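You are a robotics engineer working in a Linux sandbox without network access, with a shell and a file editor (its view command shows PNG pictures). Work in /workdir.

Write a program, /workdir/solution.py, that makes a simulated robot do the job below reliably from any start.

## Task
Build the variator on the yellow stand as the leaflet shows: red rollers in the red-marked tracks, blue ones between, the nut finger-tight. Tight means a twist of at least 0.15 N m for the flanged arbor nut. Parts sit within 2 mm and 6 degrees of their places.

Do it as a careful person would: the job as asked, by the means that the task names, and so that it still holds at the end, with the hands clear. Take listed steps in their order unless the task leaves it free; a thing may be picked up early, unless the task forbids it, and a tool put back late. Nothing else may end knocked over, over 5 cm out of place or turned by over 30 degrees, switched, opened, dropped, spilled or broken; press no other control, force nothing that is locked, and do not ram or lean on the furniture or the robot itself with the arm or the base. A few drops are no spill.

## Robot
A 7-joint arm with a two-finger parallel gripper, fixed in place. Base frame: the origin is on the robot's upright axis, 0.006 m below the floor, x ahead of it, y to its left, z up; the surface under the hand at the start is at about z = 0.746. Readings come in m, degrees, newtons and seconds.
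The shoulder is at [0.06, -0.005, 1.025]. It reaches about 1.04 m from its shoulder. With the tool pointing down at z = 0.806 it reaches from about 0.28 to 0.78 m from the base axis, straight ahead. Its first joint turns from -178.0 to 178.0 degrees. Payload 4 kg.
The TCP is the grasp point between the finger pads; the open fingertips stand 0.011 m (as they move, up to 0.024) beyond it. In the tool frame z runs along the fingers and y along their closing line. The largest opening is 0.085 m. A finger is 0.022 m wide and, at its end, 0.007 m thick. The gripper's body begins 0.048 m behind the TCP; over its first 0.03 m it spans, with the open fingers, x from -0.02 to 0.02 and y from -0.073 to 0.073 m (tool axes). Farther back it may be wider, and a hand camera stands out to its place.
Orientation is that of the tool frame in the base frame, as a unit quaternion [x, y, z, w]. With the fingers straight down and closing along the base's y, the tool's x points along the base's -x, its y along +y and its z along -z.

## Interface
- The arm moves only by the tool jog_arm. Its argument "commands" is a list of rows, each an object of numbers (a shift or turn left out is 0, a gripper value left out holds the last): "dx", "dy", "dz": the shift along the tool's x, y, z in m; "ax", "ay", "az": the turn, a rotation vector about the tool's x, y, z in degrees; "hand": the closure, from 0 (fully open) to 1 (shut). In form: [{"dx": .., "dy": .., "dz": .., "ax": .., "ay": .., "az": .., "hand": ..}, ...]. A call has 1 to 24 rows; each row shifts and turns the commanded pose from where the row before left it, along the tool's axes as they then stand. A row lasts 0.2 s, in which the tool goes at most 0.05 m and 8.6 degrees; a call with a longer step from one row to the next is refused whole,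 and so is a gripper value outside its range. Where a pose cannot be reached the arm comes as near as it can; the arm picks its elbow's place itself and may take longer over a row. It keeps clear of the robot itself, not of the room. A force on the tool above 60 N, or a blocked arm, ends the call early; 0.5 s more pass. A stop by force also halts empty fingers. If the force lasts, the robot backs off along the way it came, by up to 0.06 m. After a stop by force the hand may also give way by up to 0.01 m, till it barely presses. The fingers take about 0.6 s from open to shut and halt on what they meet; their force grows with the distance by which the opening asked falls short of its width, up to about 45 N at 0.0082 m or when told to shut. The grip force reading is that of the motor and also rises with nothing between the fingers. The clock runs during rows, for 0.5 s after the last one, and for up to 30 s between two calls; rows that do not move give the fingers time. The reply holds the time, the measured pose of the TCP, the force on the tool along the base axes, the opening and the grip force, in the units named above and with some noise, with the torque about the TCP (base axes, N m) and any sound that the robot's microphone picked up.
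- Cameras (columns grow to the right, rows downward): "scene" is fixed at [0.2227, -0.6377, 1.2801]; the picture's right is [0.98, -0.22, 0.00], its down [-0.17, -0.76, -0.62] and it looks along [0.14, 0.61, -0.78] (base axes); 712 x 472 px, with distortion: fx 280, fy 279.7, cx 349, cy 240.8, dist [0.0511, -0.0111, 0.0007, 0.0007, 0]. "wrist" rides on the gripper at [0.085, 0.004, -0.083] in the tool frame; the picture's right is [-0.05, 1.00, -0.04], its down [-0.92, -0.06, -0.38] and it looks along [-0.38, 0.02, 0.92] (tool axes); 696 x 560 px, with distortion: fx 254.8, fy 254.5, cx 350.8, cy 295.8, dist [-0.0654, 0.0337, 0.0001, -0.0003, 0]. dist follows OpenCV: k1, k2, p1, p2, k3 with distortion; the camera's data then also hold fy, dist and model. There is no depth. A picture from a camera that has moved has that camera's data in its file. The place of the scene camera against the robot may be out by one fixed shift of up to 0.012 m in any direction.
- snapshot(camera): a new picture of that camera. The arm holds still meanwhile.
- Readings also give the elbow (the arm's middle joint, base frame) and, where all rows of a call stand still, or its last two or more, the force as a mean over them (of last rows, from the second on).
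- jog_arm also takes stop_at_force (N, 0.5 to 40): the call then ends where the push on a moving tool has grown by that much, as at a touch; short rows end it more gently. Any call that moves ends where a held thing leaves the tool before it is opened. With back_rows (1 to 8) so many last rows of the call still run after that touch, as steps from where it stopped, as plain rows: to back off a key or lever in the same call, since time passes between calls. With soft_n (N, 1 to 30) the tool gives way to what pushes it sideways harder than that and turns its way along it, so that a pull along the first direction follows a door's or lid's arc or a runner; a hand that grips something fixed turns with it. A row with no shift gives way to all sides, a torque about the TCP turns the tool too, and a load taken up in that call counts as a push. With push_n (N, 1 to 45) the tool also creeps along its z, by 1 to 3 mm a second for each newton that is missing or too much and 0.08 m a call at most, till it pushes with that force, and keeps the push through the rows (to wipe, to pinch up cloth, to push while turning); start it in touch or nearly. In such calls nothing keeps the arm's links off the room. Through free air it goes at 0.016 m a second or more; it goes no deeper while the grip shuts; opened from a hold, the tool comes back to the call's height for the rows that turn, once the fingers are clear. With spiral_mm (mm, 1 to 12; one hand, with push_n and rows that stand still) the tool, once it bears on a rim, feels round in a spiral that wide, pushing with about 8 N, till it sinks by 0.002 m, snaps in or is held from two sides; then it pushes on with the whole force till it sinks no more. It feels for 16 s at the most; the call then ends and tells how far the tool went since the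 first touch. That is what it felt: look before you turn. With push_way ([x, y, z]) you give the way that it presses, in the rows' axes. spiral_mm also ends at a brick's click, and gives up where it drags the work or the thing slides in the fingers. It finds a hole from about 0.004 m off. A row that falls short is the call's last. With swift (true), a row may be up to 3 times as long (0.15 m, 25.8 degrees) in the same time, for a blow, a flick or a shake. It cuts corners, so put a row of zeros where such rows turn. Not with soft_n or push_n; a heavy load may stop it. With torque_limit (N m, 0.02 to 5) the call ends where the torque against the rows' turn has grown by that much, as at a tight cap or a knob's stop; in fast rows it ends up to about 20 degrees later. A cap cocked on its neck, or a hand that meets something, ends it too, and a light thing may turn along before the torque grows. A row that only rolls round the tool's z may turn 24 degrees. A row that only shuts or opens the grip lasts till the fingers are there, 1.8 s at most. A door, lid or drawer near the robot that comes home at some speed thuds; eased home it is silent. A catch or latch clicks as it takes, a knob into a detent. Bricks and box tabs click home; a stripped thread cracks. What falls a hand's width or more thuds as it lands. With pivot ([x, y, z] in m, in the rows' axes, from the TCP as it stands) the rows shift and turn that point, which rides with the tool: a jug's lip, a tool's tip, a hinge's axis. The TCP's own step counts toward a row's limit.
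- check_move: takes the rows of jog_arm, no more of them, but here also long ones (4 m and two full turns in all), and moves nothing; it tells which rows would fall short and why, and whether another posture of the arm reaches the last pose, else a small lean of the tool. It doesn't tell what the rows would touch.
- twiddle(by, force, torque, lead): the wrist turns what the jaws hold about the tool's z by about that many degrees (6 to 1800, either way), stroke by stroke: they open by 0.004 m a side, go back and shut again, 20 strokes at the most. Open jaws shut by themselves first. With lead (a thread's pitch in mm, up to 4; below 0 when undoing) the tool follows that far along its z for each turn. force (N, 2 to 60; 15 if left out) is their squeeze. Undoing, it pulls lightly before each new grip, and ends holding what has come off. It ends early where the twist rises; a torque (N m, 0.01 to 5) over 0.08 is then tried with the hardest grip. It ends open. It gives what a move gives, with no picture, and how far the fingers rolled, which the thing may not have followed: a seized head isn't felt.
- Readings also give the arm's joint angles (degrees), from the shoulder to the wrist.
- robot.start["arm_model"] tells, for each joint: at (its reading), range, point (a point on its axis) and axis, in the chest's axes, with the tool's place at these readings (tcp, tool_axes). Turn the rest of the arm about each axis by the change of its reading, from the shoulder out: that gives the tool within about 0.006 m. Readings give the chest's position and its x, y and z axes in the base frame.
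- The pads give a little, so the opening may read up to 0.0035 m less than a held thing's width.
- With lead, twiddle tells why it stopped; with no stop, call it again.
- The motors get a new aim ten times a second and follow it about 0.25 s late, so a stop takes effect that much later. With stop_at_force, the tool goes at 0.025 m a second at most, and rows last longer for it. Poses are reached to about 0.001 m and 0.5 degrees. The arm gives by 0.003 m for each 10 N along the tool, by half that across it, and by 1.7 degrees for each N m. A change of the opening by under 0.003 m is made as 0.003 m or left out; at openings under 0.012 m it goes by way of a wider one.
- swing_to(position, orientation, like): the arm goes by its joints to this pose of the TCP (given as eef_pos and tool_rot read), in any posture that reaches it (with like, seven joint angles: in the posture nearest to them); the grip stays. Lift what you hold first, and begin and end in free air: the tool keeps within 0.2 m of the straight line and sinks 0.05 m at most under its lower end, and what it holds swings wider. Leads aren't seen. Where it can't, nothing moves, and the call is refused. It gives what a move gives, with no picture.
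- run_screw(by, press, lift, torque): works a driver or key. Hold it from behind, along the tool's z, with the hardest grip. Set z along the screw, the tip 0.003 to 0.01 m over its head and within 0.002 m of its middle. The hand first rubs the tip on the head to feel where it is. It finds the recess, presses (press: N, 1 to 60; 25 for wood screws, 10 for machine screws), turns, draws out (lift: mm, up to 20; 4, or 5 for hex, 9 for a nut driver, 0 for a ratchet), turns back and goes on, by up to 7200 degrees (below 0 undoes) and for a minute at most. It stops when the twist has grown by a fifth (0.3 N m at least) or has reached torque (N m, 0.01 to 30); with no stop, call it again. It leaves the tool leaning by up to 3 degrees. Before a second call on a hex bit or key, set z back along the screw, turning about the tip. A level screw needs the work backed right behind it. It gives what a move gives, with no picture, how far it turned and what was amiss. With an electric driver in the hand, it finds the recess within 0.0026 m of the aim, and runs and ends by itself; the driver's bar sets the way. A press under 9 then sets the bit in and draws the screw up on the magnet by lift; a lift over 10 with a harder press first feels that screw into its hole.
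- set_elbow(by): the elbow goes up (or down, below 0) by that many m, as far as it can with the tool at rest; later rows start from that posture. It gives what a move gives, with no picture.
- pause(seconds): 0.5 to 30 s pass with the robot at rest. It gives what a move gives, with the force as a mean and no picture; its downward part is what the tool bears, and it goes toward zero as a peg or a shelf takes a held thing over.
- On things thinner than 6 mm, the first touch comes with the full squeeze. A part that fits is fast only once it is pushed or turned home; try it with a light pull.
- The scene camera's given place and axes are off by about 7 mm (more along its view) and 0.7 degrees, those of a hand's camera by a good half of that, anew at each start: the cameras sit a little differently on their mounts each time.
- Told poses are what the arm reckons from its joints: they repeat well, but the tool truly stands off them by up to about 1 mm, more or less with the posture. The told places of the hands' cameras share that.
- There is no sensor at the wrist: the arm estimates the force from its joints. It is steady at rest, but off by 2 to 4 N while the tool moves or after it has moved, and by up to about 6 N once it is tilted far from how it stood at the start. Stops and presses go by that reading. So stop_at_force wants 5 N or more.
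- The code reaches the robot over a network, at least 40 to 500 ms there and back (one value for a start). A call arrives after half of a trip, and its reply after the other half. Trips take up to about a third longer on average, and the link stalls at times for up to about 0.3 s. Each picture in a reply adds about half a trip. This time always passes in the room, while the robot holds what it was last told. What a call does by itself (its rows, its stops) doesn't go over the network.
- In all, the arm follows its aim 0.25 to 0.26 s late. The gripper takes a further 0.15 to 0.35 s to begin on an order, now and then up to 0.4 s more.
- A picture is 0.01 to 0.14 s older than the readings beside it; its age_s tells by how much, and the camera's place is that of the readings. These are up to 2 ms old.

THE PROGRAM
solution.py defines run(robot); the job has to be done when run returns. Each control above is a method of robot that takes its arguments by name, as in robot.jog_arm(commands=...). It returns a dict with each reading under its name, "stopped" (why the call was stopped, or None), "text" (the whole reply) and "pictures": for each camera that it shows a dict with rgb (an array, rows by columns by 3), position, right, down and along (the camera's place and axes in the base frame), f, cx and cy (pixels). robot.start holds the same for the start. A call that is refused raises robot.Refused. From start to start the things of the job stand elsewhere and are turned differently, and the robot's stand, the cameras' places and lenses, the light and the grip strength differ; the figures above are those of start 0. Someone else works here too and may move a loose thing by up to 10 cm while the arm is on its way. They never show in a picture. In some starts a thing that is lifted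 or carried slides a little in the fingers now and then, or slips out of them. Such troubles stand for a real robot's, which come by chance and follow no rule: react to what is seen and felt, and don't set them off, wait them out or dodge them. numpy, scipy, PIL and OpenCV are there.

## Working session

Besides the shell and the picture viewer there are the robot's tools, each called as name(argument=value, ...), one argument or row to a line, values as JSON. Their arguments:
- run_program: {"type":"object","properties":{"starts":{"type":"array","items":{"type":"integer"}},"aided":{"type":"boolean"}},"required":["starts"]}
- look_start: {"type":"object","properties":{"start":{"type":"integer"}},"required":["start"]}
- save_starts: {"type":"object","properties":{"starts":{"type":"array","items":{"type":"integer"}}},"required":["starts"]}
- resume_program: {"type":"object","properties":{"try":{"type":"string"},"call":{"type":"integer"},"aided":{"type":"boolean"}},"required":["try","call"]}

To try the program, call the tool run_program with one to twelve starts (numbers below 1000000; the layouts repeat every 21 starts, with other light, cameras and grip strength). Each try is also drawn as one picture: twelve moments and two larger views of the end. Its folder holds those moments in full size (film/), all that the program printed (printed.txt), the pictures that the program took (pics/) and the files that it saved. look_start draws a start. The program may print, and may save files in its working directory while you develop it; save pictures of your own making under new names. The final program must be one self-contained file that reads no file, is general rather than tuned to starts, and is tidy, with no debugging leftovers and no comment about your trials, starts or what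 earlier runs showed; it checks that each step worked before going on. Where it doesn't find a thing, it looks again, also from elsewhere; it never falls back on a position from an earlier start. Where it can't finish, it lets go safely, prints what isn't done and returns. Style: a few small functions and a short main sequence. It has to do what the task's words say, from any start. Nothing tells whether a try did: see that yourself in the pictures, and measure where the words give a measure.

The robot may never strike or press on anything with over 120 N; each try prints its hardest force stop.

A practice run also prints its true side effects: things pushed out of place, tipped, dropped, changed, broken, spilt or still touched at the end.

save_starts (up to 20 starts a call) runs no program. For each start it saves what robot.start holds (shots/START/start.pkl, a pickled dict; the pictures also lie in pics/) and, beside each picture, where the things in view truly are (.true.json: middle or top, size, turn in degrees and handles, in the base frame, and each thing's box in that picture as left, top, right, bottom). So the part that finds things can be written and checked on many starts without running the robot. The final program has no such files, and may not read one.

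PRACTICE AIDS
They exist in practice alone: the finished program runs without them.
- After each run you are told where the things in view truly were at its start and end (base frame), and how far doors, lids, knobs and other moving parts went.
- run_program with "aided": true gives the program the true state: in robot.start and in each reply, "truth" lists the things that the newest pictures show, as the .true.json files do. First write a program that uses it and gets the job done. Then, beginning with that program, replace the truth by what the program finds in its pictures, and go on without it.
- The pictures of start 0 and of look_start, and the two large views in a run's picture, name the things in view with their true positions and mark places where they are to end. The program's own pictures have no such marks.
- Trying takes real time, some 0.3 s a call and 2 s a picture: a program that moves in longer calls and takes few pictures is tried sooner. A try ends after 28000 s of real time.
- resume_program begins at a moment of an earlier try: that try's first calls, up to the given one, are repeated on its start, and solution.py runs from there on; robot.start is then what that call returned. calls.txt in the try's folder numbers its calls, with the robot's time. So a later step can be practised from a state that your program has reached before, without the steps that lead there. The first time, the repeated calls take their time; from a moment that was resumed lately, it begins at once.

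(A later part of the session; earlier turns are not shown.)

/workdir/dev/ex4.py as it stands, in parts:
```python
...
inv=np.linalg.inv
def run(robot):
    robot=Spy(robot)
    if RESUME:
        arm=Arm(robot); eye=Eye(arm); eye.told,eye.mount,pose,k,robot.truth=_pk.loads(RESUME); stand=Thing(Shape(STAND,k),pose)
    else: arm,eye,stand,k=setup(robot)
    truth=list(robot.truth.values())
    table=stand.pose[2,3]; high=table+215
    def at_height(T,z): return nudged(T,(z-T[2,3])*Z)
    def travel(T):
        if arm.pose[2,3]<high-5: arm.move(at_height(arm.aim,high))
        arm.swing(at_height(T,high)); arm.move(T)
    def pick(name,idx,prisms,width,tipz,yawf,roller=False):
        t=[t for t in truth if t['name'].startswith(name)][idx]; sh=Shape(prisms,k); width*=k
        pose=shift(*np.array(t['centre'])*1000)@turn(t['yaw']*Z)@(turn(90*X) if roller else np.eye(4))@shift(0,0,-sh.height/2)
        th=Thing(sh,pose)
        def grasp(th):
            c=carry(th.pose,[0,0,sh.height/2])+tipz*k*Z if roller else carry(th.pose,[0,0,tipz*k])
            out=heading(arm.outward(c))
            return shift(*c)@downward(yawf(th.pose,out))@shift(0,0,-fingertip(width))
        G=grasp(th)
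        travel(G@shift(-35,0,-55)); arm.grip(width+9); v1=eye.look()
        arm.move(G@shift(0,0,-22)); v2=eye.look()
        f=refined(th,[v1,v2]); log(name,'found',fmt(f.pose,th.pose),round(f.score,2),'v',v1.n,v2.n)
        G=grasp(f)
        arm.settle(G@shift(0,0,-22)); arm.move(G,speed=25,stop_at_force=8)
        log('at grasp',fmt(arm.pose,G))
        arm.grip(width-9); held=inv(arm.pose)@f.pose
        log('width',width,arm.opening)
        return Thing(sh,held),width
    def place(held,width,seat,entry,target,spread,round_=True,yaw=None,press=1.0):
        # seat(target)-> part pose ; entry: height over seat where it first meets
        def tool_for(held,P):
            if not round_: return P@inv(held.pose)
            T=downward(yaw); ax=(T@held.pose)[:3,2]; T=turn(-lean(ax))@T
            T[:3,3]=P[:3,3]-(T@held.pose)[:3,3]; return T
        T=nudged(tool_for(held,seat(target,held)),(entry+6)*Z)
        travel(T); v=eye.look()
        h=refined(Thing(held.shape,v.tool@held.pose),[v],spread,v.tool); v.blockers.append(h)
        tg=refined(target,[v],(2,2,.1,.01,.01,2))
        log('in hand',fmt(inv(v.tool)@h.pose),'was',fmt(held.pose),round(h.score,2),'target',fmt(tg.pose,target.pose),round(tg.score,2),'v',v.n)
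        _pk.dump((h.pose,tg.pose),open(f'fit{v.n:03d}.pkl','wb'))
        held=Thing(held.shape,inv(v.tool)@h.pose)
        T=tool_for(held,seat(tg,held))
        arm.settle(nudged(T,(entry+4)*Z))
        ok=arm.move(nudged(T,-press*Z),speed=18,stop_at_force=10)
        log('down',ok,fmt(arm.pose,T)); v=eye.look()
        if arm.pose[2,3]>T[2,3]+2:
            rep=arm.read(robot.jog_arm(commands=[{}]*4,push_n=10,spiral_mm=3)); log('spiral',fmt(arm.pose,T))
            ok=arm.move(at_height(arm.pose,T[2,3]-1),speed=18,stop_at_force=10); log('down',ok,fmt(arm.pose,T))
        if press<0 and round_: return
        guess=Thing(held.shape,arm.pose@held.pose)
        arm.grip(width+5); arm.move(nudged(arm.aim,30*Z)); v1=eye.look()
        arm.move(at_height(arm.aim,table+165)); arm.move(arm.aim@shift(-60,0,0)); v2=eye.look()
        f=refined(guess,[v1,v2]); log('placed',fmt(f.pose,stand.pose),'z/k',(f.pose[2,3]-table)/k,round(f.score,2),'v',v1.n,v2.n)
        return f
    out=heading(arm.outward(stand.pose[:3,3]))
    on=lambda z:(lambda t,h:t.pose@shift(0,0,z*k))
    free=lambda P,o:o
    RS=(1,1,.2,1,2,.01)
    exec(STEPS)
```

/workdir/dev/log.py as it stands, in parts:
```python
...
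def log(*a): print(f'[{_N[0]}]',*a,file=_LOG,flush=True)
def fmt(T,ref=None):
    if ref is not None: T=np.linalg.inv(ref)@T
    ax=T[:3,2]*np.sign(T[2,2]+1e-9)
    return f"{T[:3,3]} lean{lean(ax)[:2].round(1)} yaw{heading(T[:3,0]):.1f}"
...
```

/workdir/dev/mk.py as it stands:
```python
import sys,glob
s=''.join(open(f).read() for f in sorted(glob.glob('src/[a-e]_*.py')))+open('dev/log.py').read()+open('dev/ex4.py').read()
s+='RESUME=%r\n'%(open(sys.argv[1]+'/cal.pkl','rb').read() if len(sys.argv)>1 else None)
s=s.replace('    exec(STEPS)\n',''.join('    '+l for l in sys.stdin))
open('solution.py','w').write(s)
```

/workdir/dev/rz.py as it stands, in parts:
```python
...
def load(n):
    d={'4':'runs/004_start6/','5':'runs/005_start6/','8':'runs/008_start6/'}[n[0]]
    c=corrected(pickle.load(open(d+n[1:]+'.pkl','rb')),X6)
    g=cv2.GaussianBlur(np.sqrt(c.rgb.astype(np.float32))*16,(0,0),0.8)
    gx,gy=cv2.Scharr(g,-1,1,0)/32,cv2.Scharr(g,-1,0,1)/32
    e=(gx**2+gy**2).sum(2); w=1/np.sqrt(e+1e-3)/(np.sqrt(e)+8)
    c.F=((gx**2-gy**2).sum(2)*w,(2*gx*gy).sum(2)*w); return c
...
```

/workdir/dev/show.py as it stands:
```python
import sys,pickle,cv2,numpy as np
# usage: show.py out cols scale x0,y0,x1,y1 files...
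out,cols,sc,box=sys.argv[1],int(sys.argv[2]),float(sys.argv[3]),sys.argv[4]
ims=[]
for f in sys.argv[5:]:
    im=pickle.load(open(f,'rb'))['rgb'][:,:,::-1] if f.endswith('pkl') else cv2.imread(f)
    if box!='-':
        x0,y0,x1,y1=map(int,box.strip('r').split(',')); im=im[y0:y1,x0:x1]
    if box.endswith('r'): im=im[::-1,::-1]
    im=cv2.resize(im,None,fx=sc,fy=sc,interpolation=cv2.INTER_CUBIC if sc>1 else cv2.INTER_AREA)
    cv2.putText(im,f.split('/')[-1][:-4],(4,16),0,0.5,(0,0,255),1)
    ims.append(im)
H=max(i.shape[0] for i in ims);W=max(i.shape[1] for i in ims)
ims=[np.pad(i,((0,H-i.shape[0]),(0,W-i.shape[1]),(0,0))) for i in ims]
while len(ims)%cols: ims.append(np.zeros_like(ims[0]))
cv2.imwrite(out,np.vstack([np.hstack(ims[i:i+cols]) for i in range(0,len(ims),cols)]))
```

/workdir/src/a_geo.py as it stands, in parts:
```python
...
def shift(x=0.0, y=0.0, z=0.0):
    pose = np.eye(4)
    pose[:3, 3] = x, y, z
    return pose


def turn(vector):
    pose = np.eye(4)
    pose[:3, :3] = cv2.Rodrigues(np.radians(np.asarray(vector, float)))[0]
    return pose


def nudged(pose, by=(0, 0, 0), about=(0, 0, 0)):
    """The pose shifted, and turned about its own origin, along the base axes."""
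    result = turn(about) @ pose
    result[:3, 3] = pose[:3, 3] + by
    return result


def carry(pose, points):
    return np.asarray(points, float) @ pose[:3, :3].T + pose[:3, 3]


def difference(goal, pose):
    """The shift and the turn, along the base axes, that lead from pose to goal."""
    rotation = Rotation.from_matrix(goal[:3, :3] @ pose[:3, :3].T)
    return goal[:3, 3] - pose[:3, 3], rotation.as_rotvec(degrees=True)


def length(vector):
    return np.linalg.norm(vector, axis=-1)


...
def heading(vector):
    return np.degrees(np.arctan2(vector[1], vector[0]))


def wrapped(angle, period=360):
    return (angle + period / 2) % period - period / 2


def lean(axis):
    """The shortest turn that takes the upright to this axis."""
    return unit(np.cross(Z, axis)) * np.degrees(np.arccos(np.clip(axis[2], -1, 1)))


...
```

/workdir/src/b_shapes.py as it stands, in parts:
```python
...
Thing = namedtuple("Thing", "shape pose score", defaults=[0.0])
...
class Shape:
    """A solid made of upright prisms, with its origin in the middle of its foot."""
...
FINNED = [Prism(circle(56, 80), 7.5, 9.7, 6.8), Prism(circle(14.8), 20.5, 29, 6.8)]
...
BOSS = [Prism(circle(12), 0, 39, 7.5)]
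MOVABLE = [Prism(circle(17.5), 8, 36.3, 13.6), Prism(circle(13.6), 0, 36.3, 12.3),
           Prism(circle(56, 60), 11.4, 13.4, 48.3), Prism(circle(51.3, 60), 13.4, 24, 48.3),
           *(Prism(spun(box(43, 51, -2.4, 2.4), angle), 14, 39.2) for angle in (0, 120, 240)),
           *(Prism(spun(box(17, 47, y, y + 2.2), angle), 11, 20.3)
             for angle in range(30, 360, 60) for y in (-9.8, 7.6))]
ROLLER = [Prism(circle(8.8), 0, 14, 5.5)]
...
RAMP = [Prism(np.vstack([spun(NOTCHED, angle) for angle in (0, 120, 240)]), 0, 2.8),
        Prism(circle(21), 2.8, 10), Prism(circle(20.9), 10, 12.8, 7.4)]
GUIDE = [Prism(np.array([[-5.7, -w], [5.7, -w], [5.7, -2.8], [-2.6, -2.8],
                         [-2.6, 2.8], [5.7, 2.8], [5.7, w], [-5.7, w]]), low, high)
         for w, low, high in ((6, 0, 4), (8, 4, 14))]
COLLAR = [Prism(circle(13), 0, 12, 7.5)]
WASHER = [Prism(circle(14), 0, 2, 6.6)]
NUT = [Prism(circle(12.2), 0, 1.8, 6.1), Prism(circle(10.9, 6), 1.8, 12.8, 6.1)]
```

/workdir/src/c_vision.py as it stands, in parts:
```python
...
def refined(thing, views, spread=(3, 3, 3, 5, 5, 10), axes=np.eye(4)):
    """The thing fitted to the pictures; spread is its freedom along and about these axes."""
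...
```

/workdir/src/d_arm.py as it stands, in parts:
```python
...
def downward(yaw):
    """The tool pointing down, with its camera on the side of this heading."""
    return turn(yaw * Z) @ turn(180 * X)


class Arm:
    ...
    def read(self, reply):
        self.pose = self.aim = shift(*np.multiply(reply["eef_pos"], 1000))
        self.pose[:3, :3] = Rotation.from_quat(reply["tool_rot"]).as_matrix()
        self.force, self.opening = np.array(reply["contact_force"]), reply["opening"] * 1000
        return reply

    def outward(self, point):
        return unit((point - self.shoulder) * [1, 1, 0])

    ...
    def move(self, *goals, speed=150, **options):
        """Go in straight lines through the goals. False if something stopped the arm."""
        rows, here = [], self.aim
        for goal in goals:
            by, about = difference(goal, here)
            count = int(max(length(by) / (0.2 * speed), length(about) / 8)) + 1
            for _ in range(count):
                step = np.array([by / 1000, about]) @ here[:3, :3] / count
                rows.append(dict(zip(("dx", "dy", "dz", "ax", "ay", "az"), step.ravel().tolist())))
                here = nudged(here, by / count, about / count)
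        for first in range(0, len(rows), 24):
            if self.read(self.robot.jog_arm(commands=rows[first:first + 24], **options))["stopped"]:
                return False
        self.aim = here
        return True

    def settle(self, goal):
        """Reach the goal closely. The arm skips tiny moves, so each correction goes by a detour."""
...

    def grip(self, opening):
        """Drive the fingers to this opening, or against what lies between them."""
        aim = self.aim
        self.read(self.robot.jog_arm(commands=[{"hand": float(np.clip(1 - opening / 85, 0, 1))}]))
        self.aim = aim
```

```bash
cd /workdir && python3 - <<'E'
s=open('src/d_arm.py').read()
a=s.index('        self.aim = here\n'); b=s.index('    def grip')
s=s[:a]+'''        by, about = difference(self.pose, here)
        if length(by) < 1.5 and length(about) < 1:
            self.aim = nudged(here, 0.3 * by, 0.3 * about)
        return True

'''+s[b:]
open('src/d_arm.py','w').write(s)
s=open('dev/ex4.py').read()
s=s.replace("arm.settle(G@shift(0,0,-22)); ","arm.move(G@shift(0,0,-19)); ")
a=s.index('    def place('); b=s.index('    out=heading(arm.outward(stand')
s=s[:a]+'''    built=[stand]
    def look():
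        v=eye.look(); v.blockers+=built; return v
    def refit(i,views,spread):
        for v in views: v.blockers=[b for b in v.blockers if b.shape is not built[i].shape]
        old=built[i]; built[i]=refined(old,views,spread)
        for v in views: v.blockers.append(built[i])
        log('refit',i,fmt(built[i].pose,old.pose),round(built[i].score,2)); return built[i]
    def place(held,width,seat,entry,ti,spread,round_=True,yaw=None,press=1.0,force=8,extra=5):
        def tool_for(held,P):
            if not round_: return P@inv(held.pose)
            T=downward(yaw); ax=(T@held.pose)[:3,2]; T=turn(-lean(ax))@T
            T[:3,3]=P[:3,3]-(T@held.pose)[:3,3]; return T
        T=nudged(tool_for(held,seat(built[ti],held)),(entry+6)*Z)
        travel(T@shift(-35,0,-33)); v0=look(); v0.blockers.append(Thing(held.shape,v0.tool@held.pose))
        arm.move(T@shift(0,0,-12),T); v=look()
        h=refined(Thing(held.shape,v.tool@held.pose),[v],spread,v.tool); v.blockers.append(h)
        tg=refit(ti,[v0,v],(2,2,1,.01,.01,2))
        log('in hand',fmt(inv(v.tool)@h.pose),'was',fmt(held.pose),round(h.score,2),'v',v0.n,v.n)
        _pk.dump((h.pose,tg.pose),open(f'fit{v.n:03d}.pkl','wb'))
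        held=Thing(held.shape,inv(v.tool)@h.pose)
        T=tool_for(held,seat(tg,held))
        for dx,dy in [(0,0),(.7,0),(-.7,0),(0,.7),(0,-.7),(1.4,0),(-1.4,0),(1,1),(-1,-1),(1,-1),(-1,1)]:
            A=T@shift(dx,dy,0)
            arm.move(nudged(A,(entry+4)*Z)); arm.move(nudged(A,(entry+2)*Z))
            ok=arm.move(nudged(A,-press*Z),speed=18,stop_at_force=force)
            log('down',dx,dy,ok,fmt(arm.pose,T),arm.force)
            if arm.pose[2,3]<T[2,3]+min(3,entry/2): break
            if dx==dy==0: eye.look()
            arm.move(nudged(arm.aim,8*Z))
        v=eye.look()
        if extra is None: return
        guess=Thing(held.shape,arm.pose@held.pose)
        arm.grip(width+extra); arm.move(nudged(arm.aim,30*Z)); v1=look()
        arm.move(at_height(arm.aim,table+165)); arm.move(arm.aim@shift(-60,0,0)); v2=look()
        f=refined(guess,[v1,v2]); log('placed',fmt(f.pose,stand.pose),'on target',fmt(f.pose,tg.pose),'z/k',(f.pose[2,3]-table)/k,round(f.score,2),'v',v.n,v1.n,v2.n)
        built.append(f); _pk.dump([b.pose for b in built],open('built.pkl','wb'))
        return f
'''+s[b:]
open('dev/ex4.py','w').write(s)
E
python3 dev/mk.py runs/010_start0 <<'E'
built+=[Thing(Shape(FINNED,k),stand.pose@shift(0,0,24*k)),Thing(Shape(BOSS,k),stand.pose@shift(0,0,54*k))]
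sx=heading(stand.pose[:3,0]); sx=out-90+wrapped(sx-out+90,180); log('stand x',sx,'out',out)
h,w=pick('movable',0,MOVABLE,35,24,lambda P,o:o+wrapped(heading(P[:3,0])+90-o,120))
h=Thing(h.shape,min((h.pose@turn(a*Z) for a in (0,120,240)),key=lambda p:abs(wrapped(heading((downward(0)@p)[:3,0])+90))))
f=place(h,w,lambda t,h:shift(*t.pose[:3,3])@turn(sx*Z),67.5*k,2,RS,round_=False)
E
```

```text
(no output)
```

resume_program(
  try="010_start0",
  call=114,
  aided=true,
)

```text
start 0: the program ran to its end; ended at 203 s after 27 calls; force stops 0; side effects: none; picture: runs/012_start0/film.png
truly, at the start (base frame, m): finned drive face middle [0.611, -0.162, 0.768], turned -175.0 degrees; brass shim middle [0.211, -0.428, 0.764], turned 21.0 degrees; long sliding boss middle [0.407, -0.141, 0.773], turned 40.0 degrees; movable drive face middle [0.461, -0.207, 0.773], turned -179.0 degrees; red weight roller middle [0.345, -0.541, 0.764], turned -105.0 degrees; blue weight roller middle [0.272, -0.587, 0.763], turned -134.0 degrees; red weight roller middle [0.308, -0.576, 0.763], turned 38.0 degrees; blue weight roller middle [0.268, -0.54, 0.763], turned -131.0 degrees; red weight roller middle [0.314, -0.509, 0.763], turned -40.0 degrees; blue weight roller middle [0.27, -0.493, 0.763], turned 38.0 degrees; notched ramp plate middle [0.52, -0.064, 0.77], turned -29.0 degrees; slide guide middle [0.091, -0.489, 0.753], turned 83.0 degrees; slide guide middle [0.205, -0.504, 0.761], turned 156.0 degrees; slide guide middle [0.229, -0.562, 0.761], turned 139.0 degrees; short spacer collar middle [0.185, -0.462, 0.76], turned 17.0 degrees; arbor washer middle [0.124, -0.529, 0.764], turned -117.0 degrees
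truly, at the end (base frame, m): finned drive face middle [0.361, -0.366, 0.782], turned 147.0 degrees; long sliding boss middle [0.361, -0.366, 0.816], turned 11.0 degrees; movable drive face middle [0.361, -0.366, 0.816], turned 108.0 degrees; red weight roller middle [0.346, -0.541, 0.764], turned -106.0 degrees; blue weight roller middle [0.272, -0.586, 0.763], turned -135.0 degrees; red weight roller middle [0.309, -0.575, 0.763], turned 38.0 degrees; blue weight roller middle [0.268, -0.54, 0.763], turned -131.0 degrees; red weight roller middle [0.315, -0.509, 0.763], turned -40.0 degrees; blue weight roller middle [0.271, -0.493, 0.763], turned 37.0 degrees; notched ramp plate middle [0.52, -0.064, 0.77], turned -29.0 degrees; slide guide middle [0.091, -0.489, 0.753], turned 83.0 degrees; slide guide middle [0.205, -0.504, 0.761], turned 156.0 degrees; slide guide middle [0.229, -0.562, 0.761], turned 139.0 degrees; short spacer collar middle [0.185, -0.462, 0.76], turned 17.0 degrees; arbor washer middle [0.124, -0.529, 0.764], turned -118.0 degrees; flanged arbor nut middle [0.201, -0.583, 0.761], turned 126.0 degrees
```

```bash
cd /workdir && cat > dev/lg <<'E'
#!/bin/bash
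grep -v '^\[[0-9]*\]     ' runs/$1*/log.txt | tr -s ' '
E
chmod +x dev/lg; dev/lg 012; tail -2 runs/012_start0/calls.txt; ls runs/012_start0
```

```text
[1] stand x -132.30958465106687 out -50.602968673315374
[8] movable found [ 1.06 0.1 -0.08] lean[-0.2 0. ] yaw0.2 0.68 v 6 8
[10] at grasp [-0.35 0.5 -0.56] lean[-0.1 0.2] yaw-0.2
[11] width 33.636802585500035 33.099999999999994
[17] refit 2 [-0.21 -0.5 0.09] lean[ 0. -0.] yaw-0.0 0.26
[17] in hand [ 0.3 -0.06 47.26] lean[ 0.3 -0.1] yaw90.2 was [ 0.27 0.11 47.12] lean[ 0.1 -0.1] yaw90.2 0.67 v 15 17
[20] down 0 0 True [0.57 0.24 0.76] lean[0.2 0.1] yaw-0.2 [-0.6 -0.1 1.3]
[27] placed [-0.1 -0.32 50.9 ] lean[0.2 0.2] yaw0.4 on target [ 0.11 0.18 -1.08] lean[0.2 0.2] yaw0.4 z/k 52.962130215499684 0.66 v 21 24 27
140 202.7 s jog_arm
141 202.7 s snapshot
built.pkl
calls.txt
film
film.png
fit017.pkl
log.txt
pics
printed.txt
solution.py
v006.pkl
v008.pkl
v015.pkl
v017.pkl
v021.pkl
v024.pkl
v027.pkl
```

```bash
cd /workdir && cat > tmp/pre.txt <<'E'
sx=heading(stand.pose[:3,0]); sx=out-90+wrapped(sx-out+90,180); A=shift(*stand.pose[:3,3])@turn(sx*Z)
built+=[Thing(Shape(FINNED,k),A@shift(0,0,24*k)),Thing(Shape(BOSS,k),A@shift(0,0,53.5*k)),Thing(Shape(MOVABLE,k),A@shift(0,0,53.5*k))]
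def roller_seat(a,r=31,z=19.5):
    def f(t,h):
        c=carry(t.pose@turn(a*Z),[r*k,0,z*k]); y=heading((t.pose@turn(a*Z))[:3,0]); T=downward(out+wrapped(y-out,180))
        T[:3,3]=c-carry(T@h.pose,[0,0,7*k]); return T@h.pose
    return f
E
(cat tmp/pre.txt; cat <<'E'
for name,i,a in [('red',0,30),('red',1,150),('red',2,270),('blue',0,90),('blue',1,210),('blue',2,330)]:
    h,w=pick(name,i,ROLLER,14,1.5,lambda P,o:o+wrapped(heading(P[:3,2])+90-o,180),roller=True)
    f=place(h,w,roller_seat(a),10,3,(1,.3,.5,.3,.01,.3),round_=False,press=0)
E
) | python3 dev/mk.py runs/010_start0; python3 -c "
import pickle
d=pickle.load(open('runs/010_start0/cal.pkl','rb'))
print([k for k in d[4]])
s=pickle.load(open('shots/0/start.pkl','rb')); print(s['arm_model']['range'])"
```

```text
[('finned drive face', (0.611, -0.162, 0.768)), ('brass shim', (0.211, -0.428, 0.764)), ('long sliding boss', (0.407, -0.141, 0.773)), ('movable drive face', (0.461, -0.207, 0.773)), ('red weight roller', (0.345, -0.541, 0.764)), ('blue weight roller', (0.272, -0.587, 0.763)), ('red weight roller', (0.308, -0.576, 0.763)), ('blue weight roller', (0.268, -0.54, 0.763)), ('red weight roller', (0.314, -0.509, 0.763)), ('blue weight roller', (0.27, -0.493, 0.763)), ('notched ramp plate', (0.52, -0.064, 0.77)), ('slide guide', (0.091, -0.489, 0.753)), ('slide guide', (0.205, -0.504, 0.761)), ('slide guide', (0.229, -0.562, 0.761)), ('short spacer collar', (0.185, -0.462, 0.76)), ('arbor washer', (0.124, -0.529, 0.764))]
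[[-175.0, 175.0], [-126.0, 126.0], [-175.0, 175.0], [2.0, 145.0], [-175.0, 175.0], [-117.0, 117.0], [-175.0, 175.0]]
```

resume_program(
  try="012_start0",
  call=141,
  aided=true,
)

```text
start 0: the program ran to its end; ended at 384 s after 170 calls; force stops 0; side effects: none; picture: runs/013_start0/film.png
truly, at the start (base frame, m): finned drive face middle [0.611, -0.162, 0.768], turned -175.0 degrees; brass shim middle [0.211, -0.428, 0.764], turned 21.0 degrees; long sliding boss middle [0.407, -0.141, 0.773], turned 40.0 degrees; movable drive face middle [0.461, -0.207, 0.773], turned -179.0 degrees; red weight roller middle [0.345, -0.541, 0.764], turned -105.0 degrees; blue weight roller middle [0.272, -0.587, 0.763], turned -134.0 degrees; red weight roller middle [0.308, -0.576, 0.763], turned 38.0 degrees; blue weight roller middle [0.268, -0.54, 0.763], turned -131.0 degrees; red weight roller middle [0.314, -0.509, 0.763], turned -40.0 degrees; blue weight roller middle [0.27, -0.493, 0.763], turned 38.0 degrees; notched ramp plate middle [0.52, -0.064, 0.77], turned -29.0 degrees; slide guide middle [0.091, -0.489, 0.753], turned 83.0 degrees; slide guide middle [0.205, -0.504, 0.761], turned 156.0 degrees; slide guide middle [0.229, -0.562, 0.761], turned 139.0 degrees; short spacer collar middle [0.185, -0.462, 0.76], turned 17.0 degrees; arbor washer middle [0.124, -0.529, 0.764], turned -117.0 degrees
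truly, at the end (base frame, m): finned drive face middle [0.361, -0.366, 0.782], turned 147.0 degrees; long sliding boss middle [0.361, -0.366, 0.816], turned 3.0 degrees; movable drive face middle [0.36, -0.366, 0.816], turned 99.0 degrees; red weight roller middle [0.351, -0.39, 0.814], turned -111.0 degrees; blue weight roller middle [0.376, -0.386, 0.814], turned -53.0 degrees; red weight roller middle [0.385, -0.362, 0.814], turned -172.0 degrees; blue weight roller middle [0.37, -0.343, 0.814], turned -110.0 degrees; red weight roller middle [0.345, -0.346, 0.814], turned -51.0 degrees; blue weight roller middle [0.335, -0.37, 0.814], turned -171.0 degrees; notched ramp plate middle [0.52, -0.064, 0.77], turned -29.0 degrees; slide guide middle [0.091, -0.489, 0.753], turned 83.0 degrees; slide guide middle [0.205, -0.504, 0.761], turned 156.0 degrees; slide guide middle [0.229, -0.562, 0.761], turned 139.0 degrees; short spacer collar middle [0.185, -0.462, 0.76], turned 17.0 degrees; arbor washer middle [0.124, -0.529, 0.764], turned -118.0 degrees; flanged arbor nut middle [0.201, -0.583, 0.761], turned 126.0 degrees
```

```bash
cd /workdir && dev/lg 013; tail -1 runs/013_start0/calls.txt
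```

```text
[8] red found [-0.68 -0.42 -0.35] lean[ 0.8 -0.4] yaw-0.1 0.7 v 6 8
[10] at grasp [-0.36 0.12 0.51] lean[-0.1 0.2] yaw-0.1
[11] width 13.454721034200015 13.700000000000001
[17] refit 3 [0.11 0.26 0.11] lean[ 0. -0.] yaw0.5 0.65
[17] in hand [ 0.43 -6.7 26.52] lean[-89.1 -0.2] yaw0.1 was [ 0.25 -6.7 26.51] lean[-89.1 -0.2] yaw0.1 0.07 v 15 17
[20] down 0 0 True [-0.1 0.1 -0.49] lean[ 0.1 -0.1] yaw-0.2 [-0.9 -0.3 0.8]
[27] placed [22.66 19.81 75.28] lean[-74.5 -45.8] yaw31.6 on target [22.73 19.34 23.76] lean[-74.9 -45.1] yaw31.1 z/k 78.33524905551727 0.58 v 21 24 27
[34] red found [ 1.2 -0.38 -0.25] lean[ 1.3 -0.2] yaw-0.5 0.71 v 32 34
[36] at grasp [ 0.04 -0.26 0.3 ] lean[-0. 0.1] yaw0.1
[37] width 13.454721034200015 13.700000000000001
[43] refit 3 [ 0.2 -0.64 0.43] lean[0. 0.] yaw-4.1 0.65
[43] in hand [-1.02 7.04 25.77] lean[88.8 -0.2] yaw179.9 was [-0.13 7.05 25.99] lean[88.8 -0.2] yaw179.9 0.16 v 41 43
[46] down 0 0 True [ 0.68 0.74 -0.68] lean[-0.1 -0.2] yaw-0.0 [ 0.8 -0.3 4.5]
[53] placed [-19.32 24.1 76.23] lean[-69. 52.] yaw-37.0 on target [-21.13 23.2 24.28] lean[-72.1 47.6] yaw-33.4 z/k 79.32273977047201 0.75 v 47 50 53
[60] red found [-0.8 -0.94 -0.75] lean[-0. 1.5] yaw0.6 0.74 v 58 60
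[62] at grasp [-0.33 -0.41 0.5 ] lean[-0.3 -0. ] yaw-0.0
[63] width 13.454721034200015 13.700000000000001
[69] refit 3 [-0.83 -0.18 -0.73] lean[0. 0.] yaw-2.2 0.51
[69] in hand [ 0.22 -6.37 25.8 ] lean[-89.8 -0. ] yaw0.0 was [ 0.26 -6.37 25.81] lean[-89.8 -0. ] yaw0.0 0.37 v 67 69
[72] down 0 0 True [ 0.36 -0.73 -2.99] lean[ 0.2 -0.1] yaw-0.1 [-0.2 0.3 5.3]
[79] placed [-12.16 -27.85 74.54] lean[ 8.2 87.5] yaw84.7 on target [ -8.85 -28.37 23.32] lean[-0.6 87.9] yaw90.4 z/k 77.56557927709378 0.49 v 73 76 79
[86] blue found [-0.62 -0.33 0.26] lean[ 0.4 -1.1] yaw-0.0 0.76 v 84 86
[88] at grasp [-0.03 0.08 -0.15] lean[-0. 0.1] yaw-0.1
[89] width 13.454721034200015 13.700000000000001
[95] refit 3 [-0.22 -0.41 0.42] lean[0. 0.] yaw-1.6 0.46
[95] in hand [-0.74 -6.83 26.18] lean[-89.6 -0.2] yaw0.1 was [-0. -6.83 26.33] lean[-89.6 -0.2] yaw0.1 0.15 v 93 95
[98] down 0 0 False [ 0.47 0.28 -5.46] lean[-0. 0.3] yaw-0.2 [-0.4 0.7 1.9]
[103] down 0.7 0 False [ 0.25 0.23 -5.46] lean[ 0.1 -0.4] yaw0.3 [0.3 0.8 1.6]
[107] down -0.7 0 False [-0.14 -0.23 -5.66] lean[-0. 0.3] yaw-0.2 [0. 0.1 3.1]
[111] down 0 0.7 True [-0.56 0.72 0.54] lean[-0. -0.1] yaw0.3 [ 0. 0.3 -0.5]
[118] placed [-2.86 31.25 76.8 ] lean[ 9.4 88.2] yaw83.9 on target [-6.16 31.62 25.15] lean[-1.9 88.6] yaw91.3 z/k 79.917434627864 0.75 v 112 115 118
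[125] blue found [-0.53 -1.61 -0.02] lean[ 1.2 -1.1] yaw-0.8 0.76 v 123 125
[127] at grasp [ 0.18 -0.22 0.18] lean[-0. 0.1] yaw0.2
[128] width 13.454721034200015 13.700000000000001
[134] refit 3 [-0.45 0.95 -0.33] lean[0. 0.] yaw-0.2 0.64
[134] in hand [-0.56 -6.3 25.69] lean[-88.7 0.3] yaw-0.2 was [-0.05 -6.3 25.8 ] lean[-88.7 0.4] yaw-0.2 0.38 v 132 134
[137] down 0 0 True [-0.53 -0.32 0.42] lean[-0.1 0.2] yaw-0.2 [ 0. -0.6 0.4]
[144] placed [-31.45 -5.79 73.86] lean[78.3 42.2] yaw28.3 on target [-29.3 -9.85 22.53] lean[72. 52.2] yaw35.9 z/k 76.85423743998477 0.65 v 138 141 144
[151] blue found [ 0.82 -0.17 -0. ] lean[ 1.2 -0.1] yaw0.2 0.79 v 149 151
[153] at grasp [ 1.02 -0.1 0.32] lean[-0.1 -0.1] yaw-0.2
[154] width 13.454721034200015 13.700000000000001
[160] refit 3 [ 0.7 -1.19 -0.32] lean[-0. -0.] yaw-1.0 0.64
[160] in hand [-0.23 6.67 26.98] lean[88.8 0.4] yaw-179.7 was [-1.14 6.67 26.78] lean[88.8 0.4] yaw-179.8 0.36 v 158 160
[163] down 0 0 True [ 0.4 -0.3 -0.22] lean[-0.3 -0. ] yaw0.2 [0.9 0.1 0.5]
[170] placed [ 25.7 -11.49 77.66] lean[ 69.3 -57.2] yaw-39.6 on target [27.51 -6.32 26.66] lean[ 77. -46.3] yaw-31.0 z/k 80.81156398344852 0.6 v 164 167 170
311 383.4 s snapshot
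```

```bash
cd /workdir && python3 dev/show.py tmp/a.png 4 1.7 230,200,470,420 runs/013_start0/v{017,021,024,027,095,099,112,115,043,047,069,073}.pkl
```

```text
(no output)
```

View /workdir/tmp/a.png

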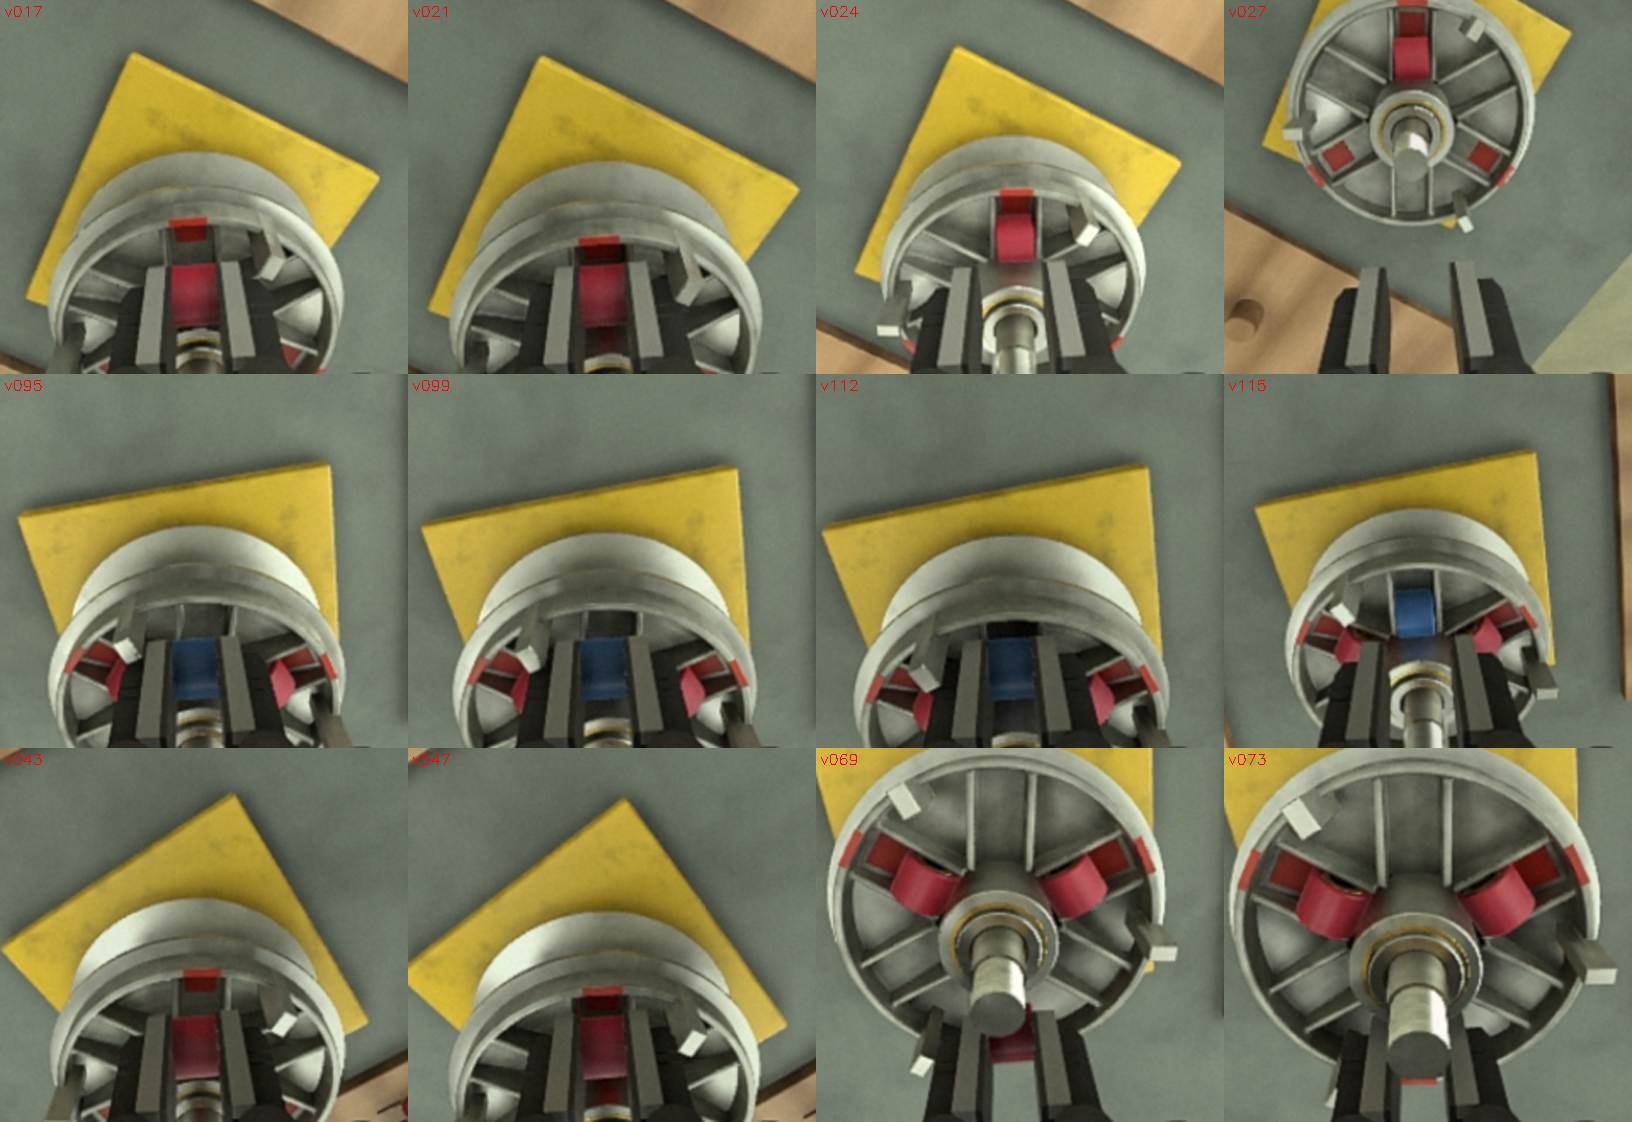

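```bash
cd /workdir && python3 - <<'E'
s=open('dev/ex4.py').read()
s=s.replace("built[i]=refined(old,views,spread)","built[i]=max((refined(Thing(old.shape,old.pose@turn(a*Z)),views,spread) for a in (-6,-3,0,3,6)),key=lambda t:t.score)")
s=s.replace("truth=list(robot.truth.values())","truth=list(robot.truth.values())+[dict(name='nut',centre=[.201,-.583,.761],yaw=126)]")
open('dev/ex4.py','w').write(s)
E
(cat tmp/pre.txt; cat <<'E'
built[3]=Thing(built[3].shape,built[3].pose@turn(-8.7*Z))
h,w=pick('notched',0,RAMP,42,4.5,lambda P,o:o+wrapped(heading(P[:3,0])+90-o,120))
h=Thing(h.shape,min((h.pose@turn(a*Z) for a in (0,120,240)),key=lambda p:abs(wrapped(heading((downward(0)@p)[:3,0])+90))))
f=place(h,w,lambda t,h:t.pose@shift(0,0,29*k),30*k,3,(1,1,.3,1,2,1),round_=False,press=2)
for i in range(3):
    h,w=pick('slide',i,GUIDE,16,6.5,lambda P,o:heading(P[:3,0])+(180 if abs(wrapped(heading(P[:3,0])-o))>165 else 0))
    f=place(h,w,lambda t,h:t.pose@turn(120*i*Z)@shift(45.3*k,0,27.8*k),11.5*k,3,(1,.3,.3,.3,2,.3),round_=False,press=1.5,extra=4)
E
) | python3 dev/mk.py runs/010_start0
```

```text
(no output)
```

resume_program(
  try="013_start0",
  call=311,
  aided=true,
)

```text
start 0: the program ran to its end; ended at 535 s after 105 calls; force stops 0; side effects: none; picture: runs/014_start0/film.png
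truly, at the start (base frame, m): finned drive face middle [0.611, -0.162, 0.768], turned -175.0 degrees; brass shim middle [0.211, -0.428, 0.764], turned 21.0 degrees; long sliding boss middle [0.407, -0.141, 0.773], turned 40.0 degrees; movable drive face middle [0.461, -0.207, 0.773], turned -179.0 degrees; red weight roller middle [0.345, -0.541, 0.764], turned -105.0 degrees; blue weight roller middle [0.272, -0.587, 0.763], turned -134.0 degrees; red weight roller middle [0.308, -0.576, 0.763], turned 38.0 degrees; blue weight roller middle [0.268, -0.54, 0.763], turned -131.0 degrees; red weight roller middle [0.314, -0.509, 0.763], turned -40.0 degrees; blue weight roller middle [0.27, -0.493, 0.763], turned 38.0 degrees; notched ramp plate middle [0.52, -0.064, 0.77], turned -29.0 degrees; slide guide middle [0.091, -0.489, 0.753], turned 83.0 degrees; slide guide middle [0.205, -0.504, 0.761], turned 156.0 degrees; slide guide middle [0.229, -0.562, 0.761], turned 139.0 degrees; short spacer collar middle [0.185, -0.462, 0.76], turned 17.0 degrees; arbor washer middle [0.124, -0.529, 0.764], turned -117.0 degrees
truly, at the end (base frame, m): finned drive face middle [0.361, -0.366, 0.782], turned 147.0 degrees; movable drive face middle [0.36, -0.366, 0.816], turned 99.0 degrees; notched ramp plate middle [0.361, -0.366, 0.831], turned -21.0 degrees; slide guide middle [0.327, -0.394, 0.83], turned -141.0 degrees; slide guide middle [0.402, -0.381, 0.83], turned -21.0 degrees; slide guide middle [0.353, -0.323, 0.83], turned 99.0 degrees; short spacer collar middle [0.185, -0.462, 0.76], turned 17.0 degrees; arbor washer middle [0.124, -0.529, 0.764], turned -118.0 degrees; flanged arbor nut middle [0.2, -0.583, 0.761], turned 126.0 degrees; variator arbor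 middle [0.361, -0.366, 0.804], turned -132.0 degrees; roller board middle [0.227, -0.54, 0.756], turned -131.0 degrees; variator leaflet middle [0.583, -0.576, 0.878], turned -126.0 degrees; pulley board middle [0.519, -0.154, 0.76], turned -140.0 degrees
```

```bash
cd /workdir && dev/lg 014; tail -1 runs/014_start0/calls.txt
```

```text
[8] notched found [-0.01 0.06 -0.34] lean[ 0.2 -0.5] yaw0.4 0.62 v 6 8
[10] at grasp [-0.28 0.39 0.36] lean[0.1 0.1] yaw0.0
[11] width 40.364163102600045 40.099999999999994
[17] refit 3 [ 0.27 -0.15 0.32] lean[ 0. -0.] yaw0.1 0.57
[17] in hand [ 0.22 -0.05 26.84] lean[-0.1 -0.3] yaw89.8 was [ 0.04 -0.41 26.79] lean[0.3 0.2] yaw90.0 0.51 v 15 17
[20] down 0 0 True [ 0.18 -0.45 0.55] lean[ 0.2 -0.1] yaw-0.1 [-2.1 -0.1 2.9]
[27] placed [-0.1 -0.22 78.67] lean[-0.2 0.4] yaw-8.8 on target [-0.34 -0.08 26.94] lean[-0.2 0.4] yaw-0.2 z/k 81.85717360481286 0.58 v 21 24 27
[34] slide found [ 0.03 -0.07 0.06] lean[-1.1 -0.6] yaw0.1 0.65 v 32 34
[36] at grasp [ 0.16 -0.07 -0.86] lean[0. 0.2] yaw-0.1
[37] width 15.376824039085731 15.100000000000001
[43] refit 3 [ 0.37 -0.27 0.06] lean[-0. 0.] yaw0.2 0.42
[43] in hand [-0.58 -0.02 32.25] lean[ 0.9 -1.2] yaw-179.7 was [-0.53 0.43 32.26] lean[ 1. -0.7] yaw-179.7 0.48 v 41 43
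[46] down 0 0 True [0.21 0.36 0.98] lean[0.1 0.1] yaw-0.1 [0.1 0.4 2.5]
[53] placed [44.28 -7.26 78.78] lean[-2.4 -3.9] yaw-8.8 on target [44.23 -0.26 26.99] lean[-1.8 -4.2] yaw-0.3 z/k 81.9702976868496 0.63 v 47 50 53
[60] slide found [ 0.09 -0.05 0.04] lean[0.5 1.2] yaw-0.8 0.68 v 58 60
[62] at grasp [-0.47 -0.42 -0.58] lean[ 0.2 -0. ] yaw0.0
[63] width 15.376824039085731 15.100000000000001
[69] refit 3 [-0.73 0.79 1.41] lean[-0. 0.] yaw-0.0 0.65
[69] in hand [ 0.34 -0.01 31.46] lean[ 0.3 -1.3] yaw-0.0 was [ 0.37 0.49 31.49] lean[ 0.3 -1.1] yaw-0.0 0.55 v 67 69
[72] down 0 0 True [-0.61 -0.1 0.87] lean[0.2 0.3] yaw0.1 [0.6 0.5 0.2]
[79] placed [-16.39 39.88 77.35] lean[-1.9 0.8] yaw111.2 on target [-22.01 36.65 24.15] lean[-1.9 0.5] yaw119.7 z/k 80.48767054606434 0.6 v 73 76 79
[86] slide found [ 0.06 -0.38 0.06] lean[0.7 0.7] yaw-0.6 0.69 v 84 86
[88] at grasp [ 0.47 -0.07 -0.66] lean[ 0.1 -0.1] yaw-0.2
[89] width 15.376824039085731 15.6
[95] refit 3 [ 0.46 -1.18 -0.98] lean[ 0. -0.] yaw-0.2 0.64
[95] in hand [-0.58 -0.18 31.6 ] lean[ 0.5 -0.7] yaw-0.2 was [-0.47 0.03 31.57] lean[ 0.6 -0.6] yaw-0.3 0.57 v 93 95
[98] down 0 0 True [-0.28 0.47 1.27] lean[0.1 0. ] yaw-0.2 [ 0.6 -2. 1.8]
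[105] placed [-26.24 -33.85 77.73] lean[ 2.3 -2.9] yaw-129.1 on target [-21.19 -36.62 25.5 ] lean[ 2.7 -2.5] yaw-120.4 z/k 80.87878214175706 0.64 v 99 102 105
416 535.4 s snapshot
```

```bash
cd /workdir && python3 dev/show.py tmp/a.png 4 1.7 230,190,470,410 runs/014_start0/v{017,021,027,034,043,047,050,069,073,076,102,105}.pkl; (cat tmp/pre.txt; cat <<'E'
built[3]=Thing(built[3].shape,built[3].pose@turn(-8.7*Z)); built.append(Thing(Shape(RAMP,k),built[3].pose@shift(0,0,29*k)))
h,w=pick('short',0,COLLAR,26,3,free); f=place(h,w,on(12.8),26.2*k,4,RS,yaw=out,press=2)
h,w=pick('arbor w',0,WASHER,28,-3.5,free); f=place(h,w,on(24.8),14.2*k,4,RS,yaw=out,press=0)
h,w=pick('nut',0,NUT,19,4,lambda P,o:o+wrapped(heading(P[:3,0])-o,60)); 
T=downward(out); T[:3,3]=carry(built[4].pose,[0,0,45*k])-(T@h.pose)[:3,3]
travel(T); v=look()
arm.move(nudged(T,-16*Z),speed=8,stop_at_force=6); log('nut foot',fmt(arm.pose@h.pose,stand.pose),(arm.pose@h.pose)[2,3]/k-table/k); look()
for i in range(4):
    r=arm.read(robot.twiddle(by=1800,force=15,torque=0.3,lead=1.25*k)); log('nut foot',fmt(arm.pose@h.pose,stand.pose),(arm.pose@h.pose)[2,3]/k-table/k,r['stopped'],r['text'],list(r)); look()
    if r['stopped'] or 'twist' in r['text']: break
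E
) | python3 dev/mk.py runs/010_start0
```

```text
(no output)
```

View /workdir/tmp/a.png

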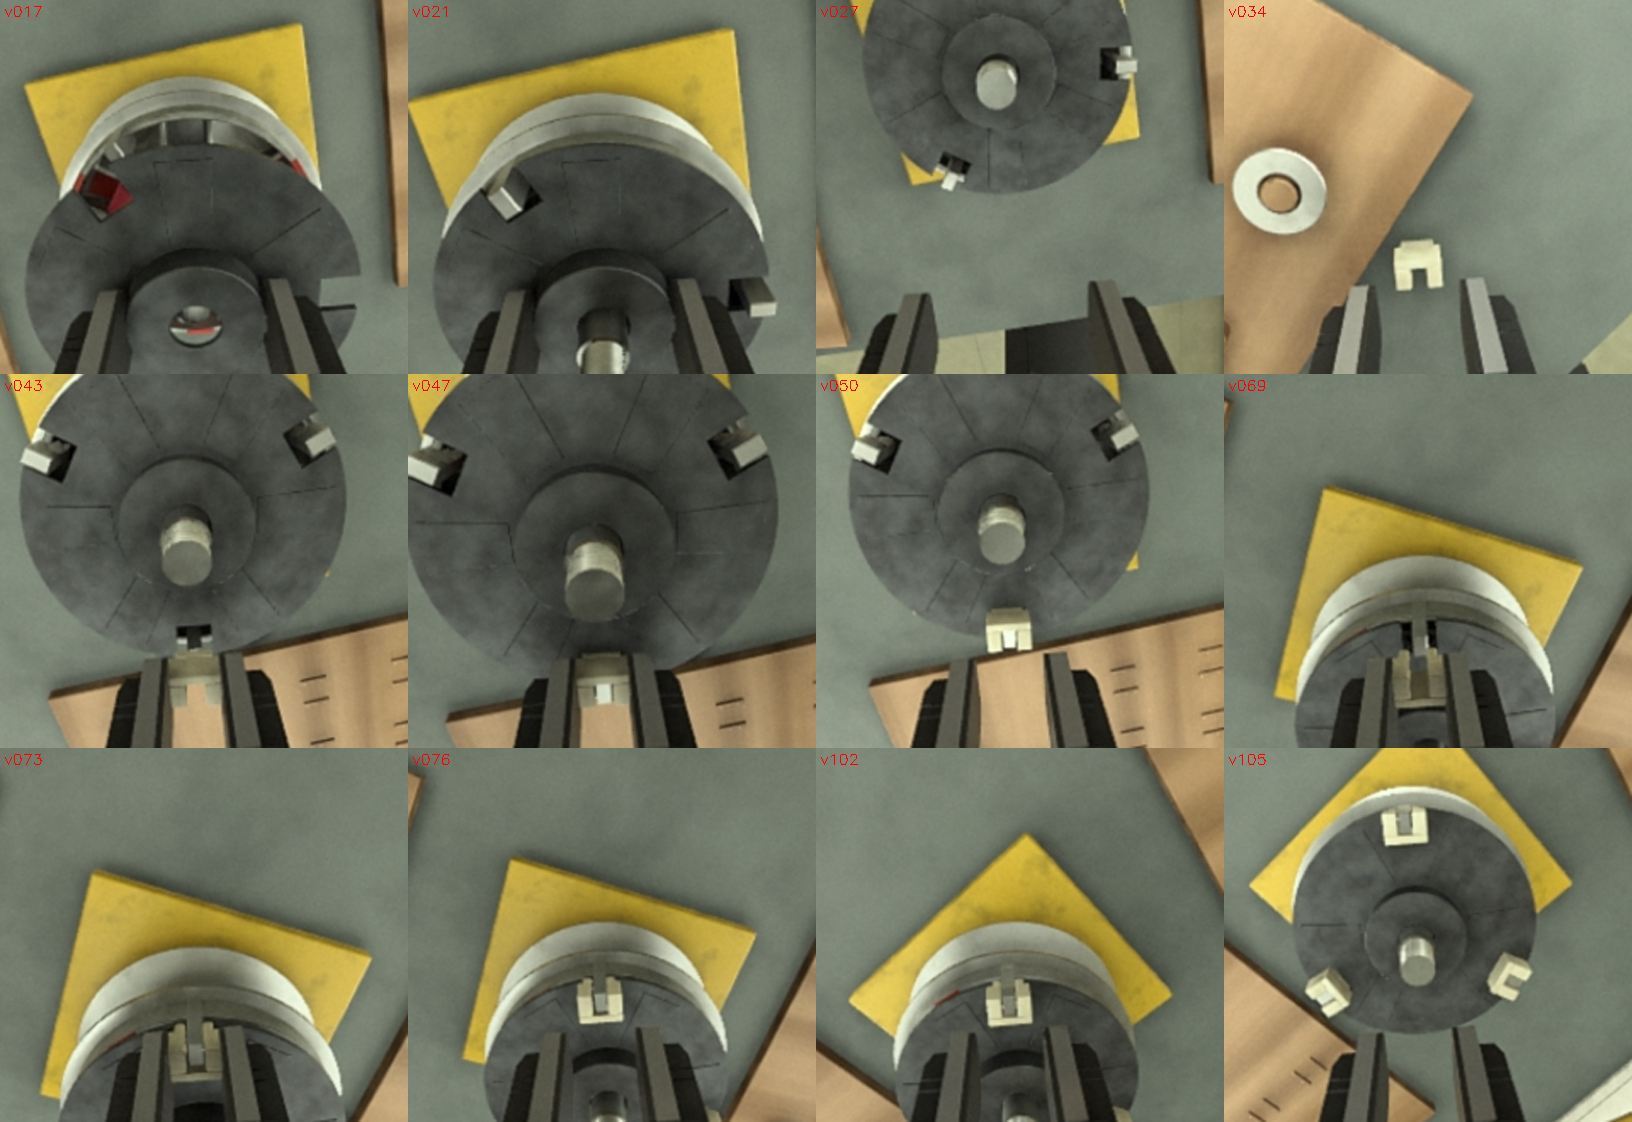

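resume_program(
  try="014_start0",
  call=416,
  aided=true,
)

```text
start 0: the program ran to its end; ended at 769 s after 75 calls; force stops 0; side effects: the hand isn't clear of va washer; picture: runs/015_start0/film.png
truly, at the start (base frame, m): finned drive face middle [0.611, -0.162, 0.768], turned -175.0 degrees; brass shim middle [0.211, -0.428, 0.764], turned 21.0 degrees; long sliding boss middle [0.407, -0.141, 0.773], turned 40.0 degrees; movable drive face middle [0.461, -0.207, 0.773], turned -179.0 degrees; red weight roller middle [0.345, -0.541, 0.764], turned -105.0 degrees; blue weight roller middle [0.272, -0.587, 0.763], turned -134.0 degrees; red weight roller middle [0.308, -0.576, 0.763], turned 38.0 degrees; blue weight roller middle [0.268, -0.54, 0.763], turned -131.0 degrees; red weight roller middle [0.314, -0.509, 0.763], turned -40.0 degrees; blue weight roller middle [0.27, -0.493, 0.763], turned 38.0 degrees; notched ramp plate middle [0.52, -0.064, 0.77], turned -29.0 degrees; slide guide middle [0.091, -0.489, 0.753], turned 83.0 degrees; slide guide middle [0.205, -0.504, 0.761], turned 156.0 degrees; slide guide middle [0.229, -0.562, 0.761], turned 139.0 degrees; short spacer collar middle [0.185, -0.462, 0.76], turned 17.0 degrees; arbor washer middle [0.124, -0.529, 0.764], turned -117.0 degrees
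truly, at the end (base frame, m): finned drive face middle [0.361, -0.366, 0.782], turned 147.0 degrees; movable drive face middle [0.36, -0.366, 0.816], turned 99.0 degrees; notched ramp plate middle [0.361, -0.366, 0.831], turned -21.0 degrees; slide guide middle [0.326, -0.394, 0.83], turned -141.0 degrees; slide guide middle [0.401, -0.382, 0.83], turned -21.0 degrees; slide guide middle [0.354, -0.323, 0.83], turned 99.0 degrees; short spacer collar middle [0.361, -0.366, 0.843], turned 41.0 degrees; arbor washer middle [0.36, -0.366, 0.85], turned -85.0 degrees; flanged arbor nut middle [0.361, -0.366, 0.857], turned -62.0 degrees; variator arbor middle [0.361, -0.366, 0.804], turned -132.0 degrees; roller board middle [0.227, -0.54, 0.756], turned -131.0 degrees; pulley board middle [0.519, -0.154, 0.76], turned -140.0 degrees; variator leaflet middle [0.583, -0.576, 0.878], turned -126.0 degrees
```

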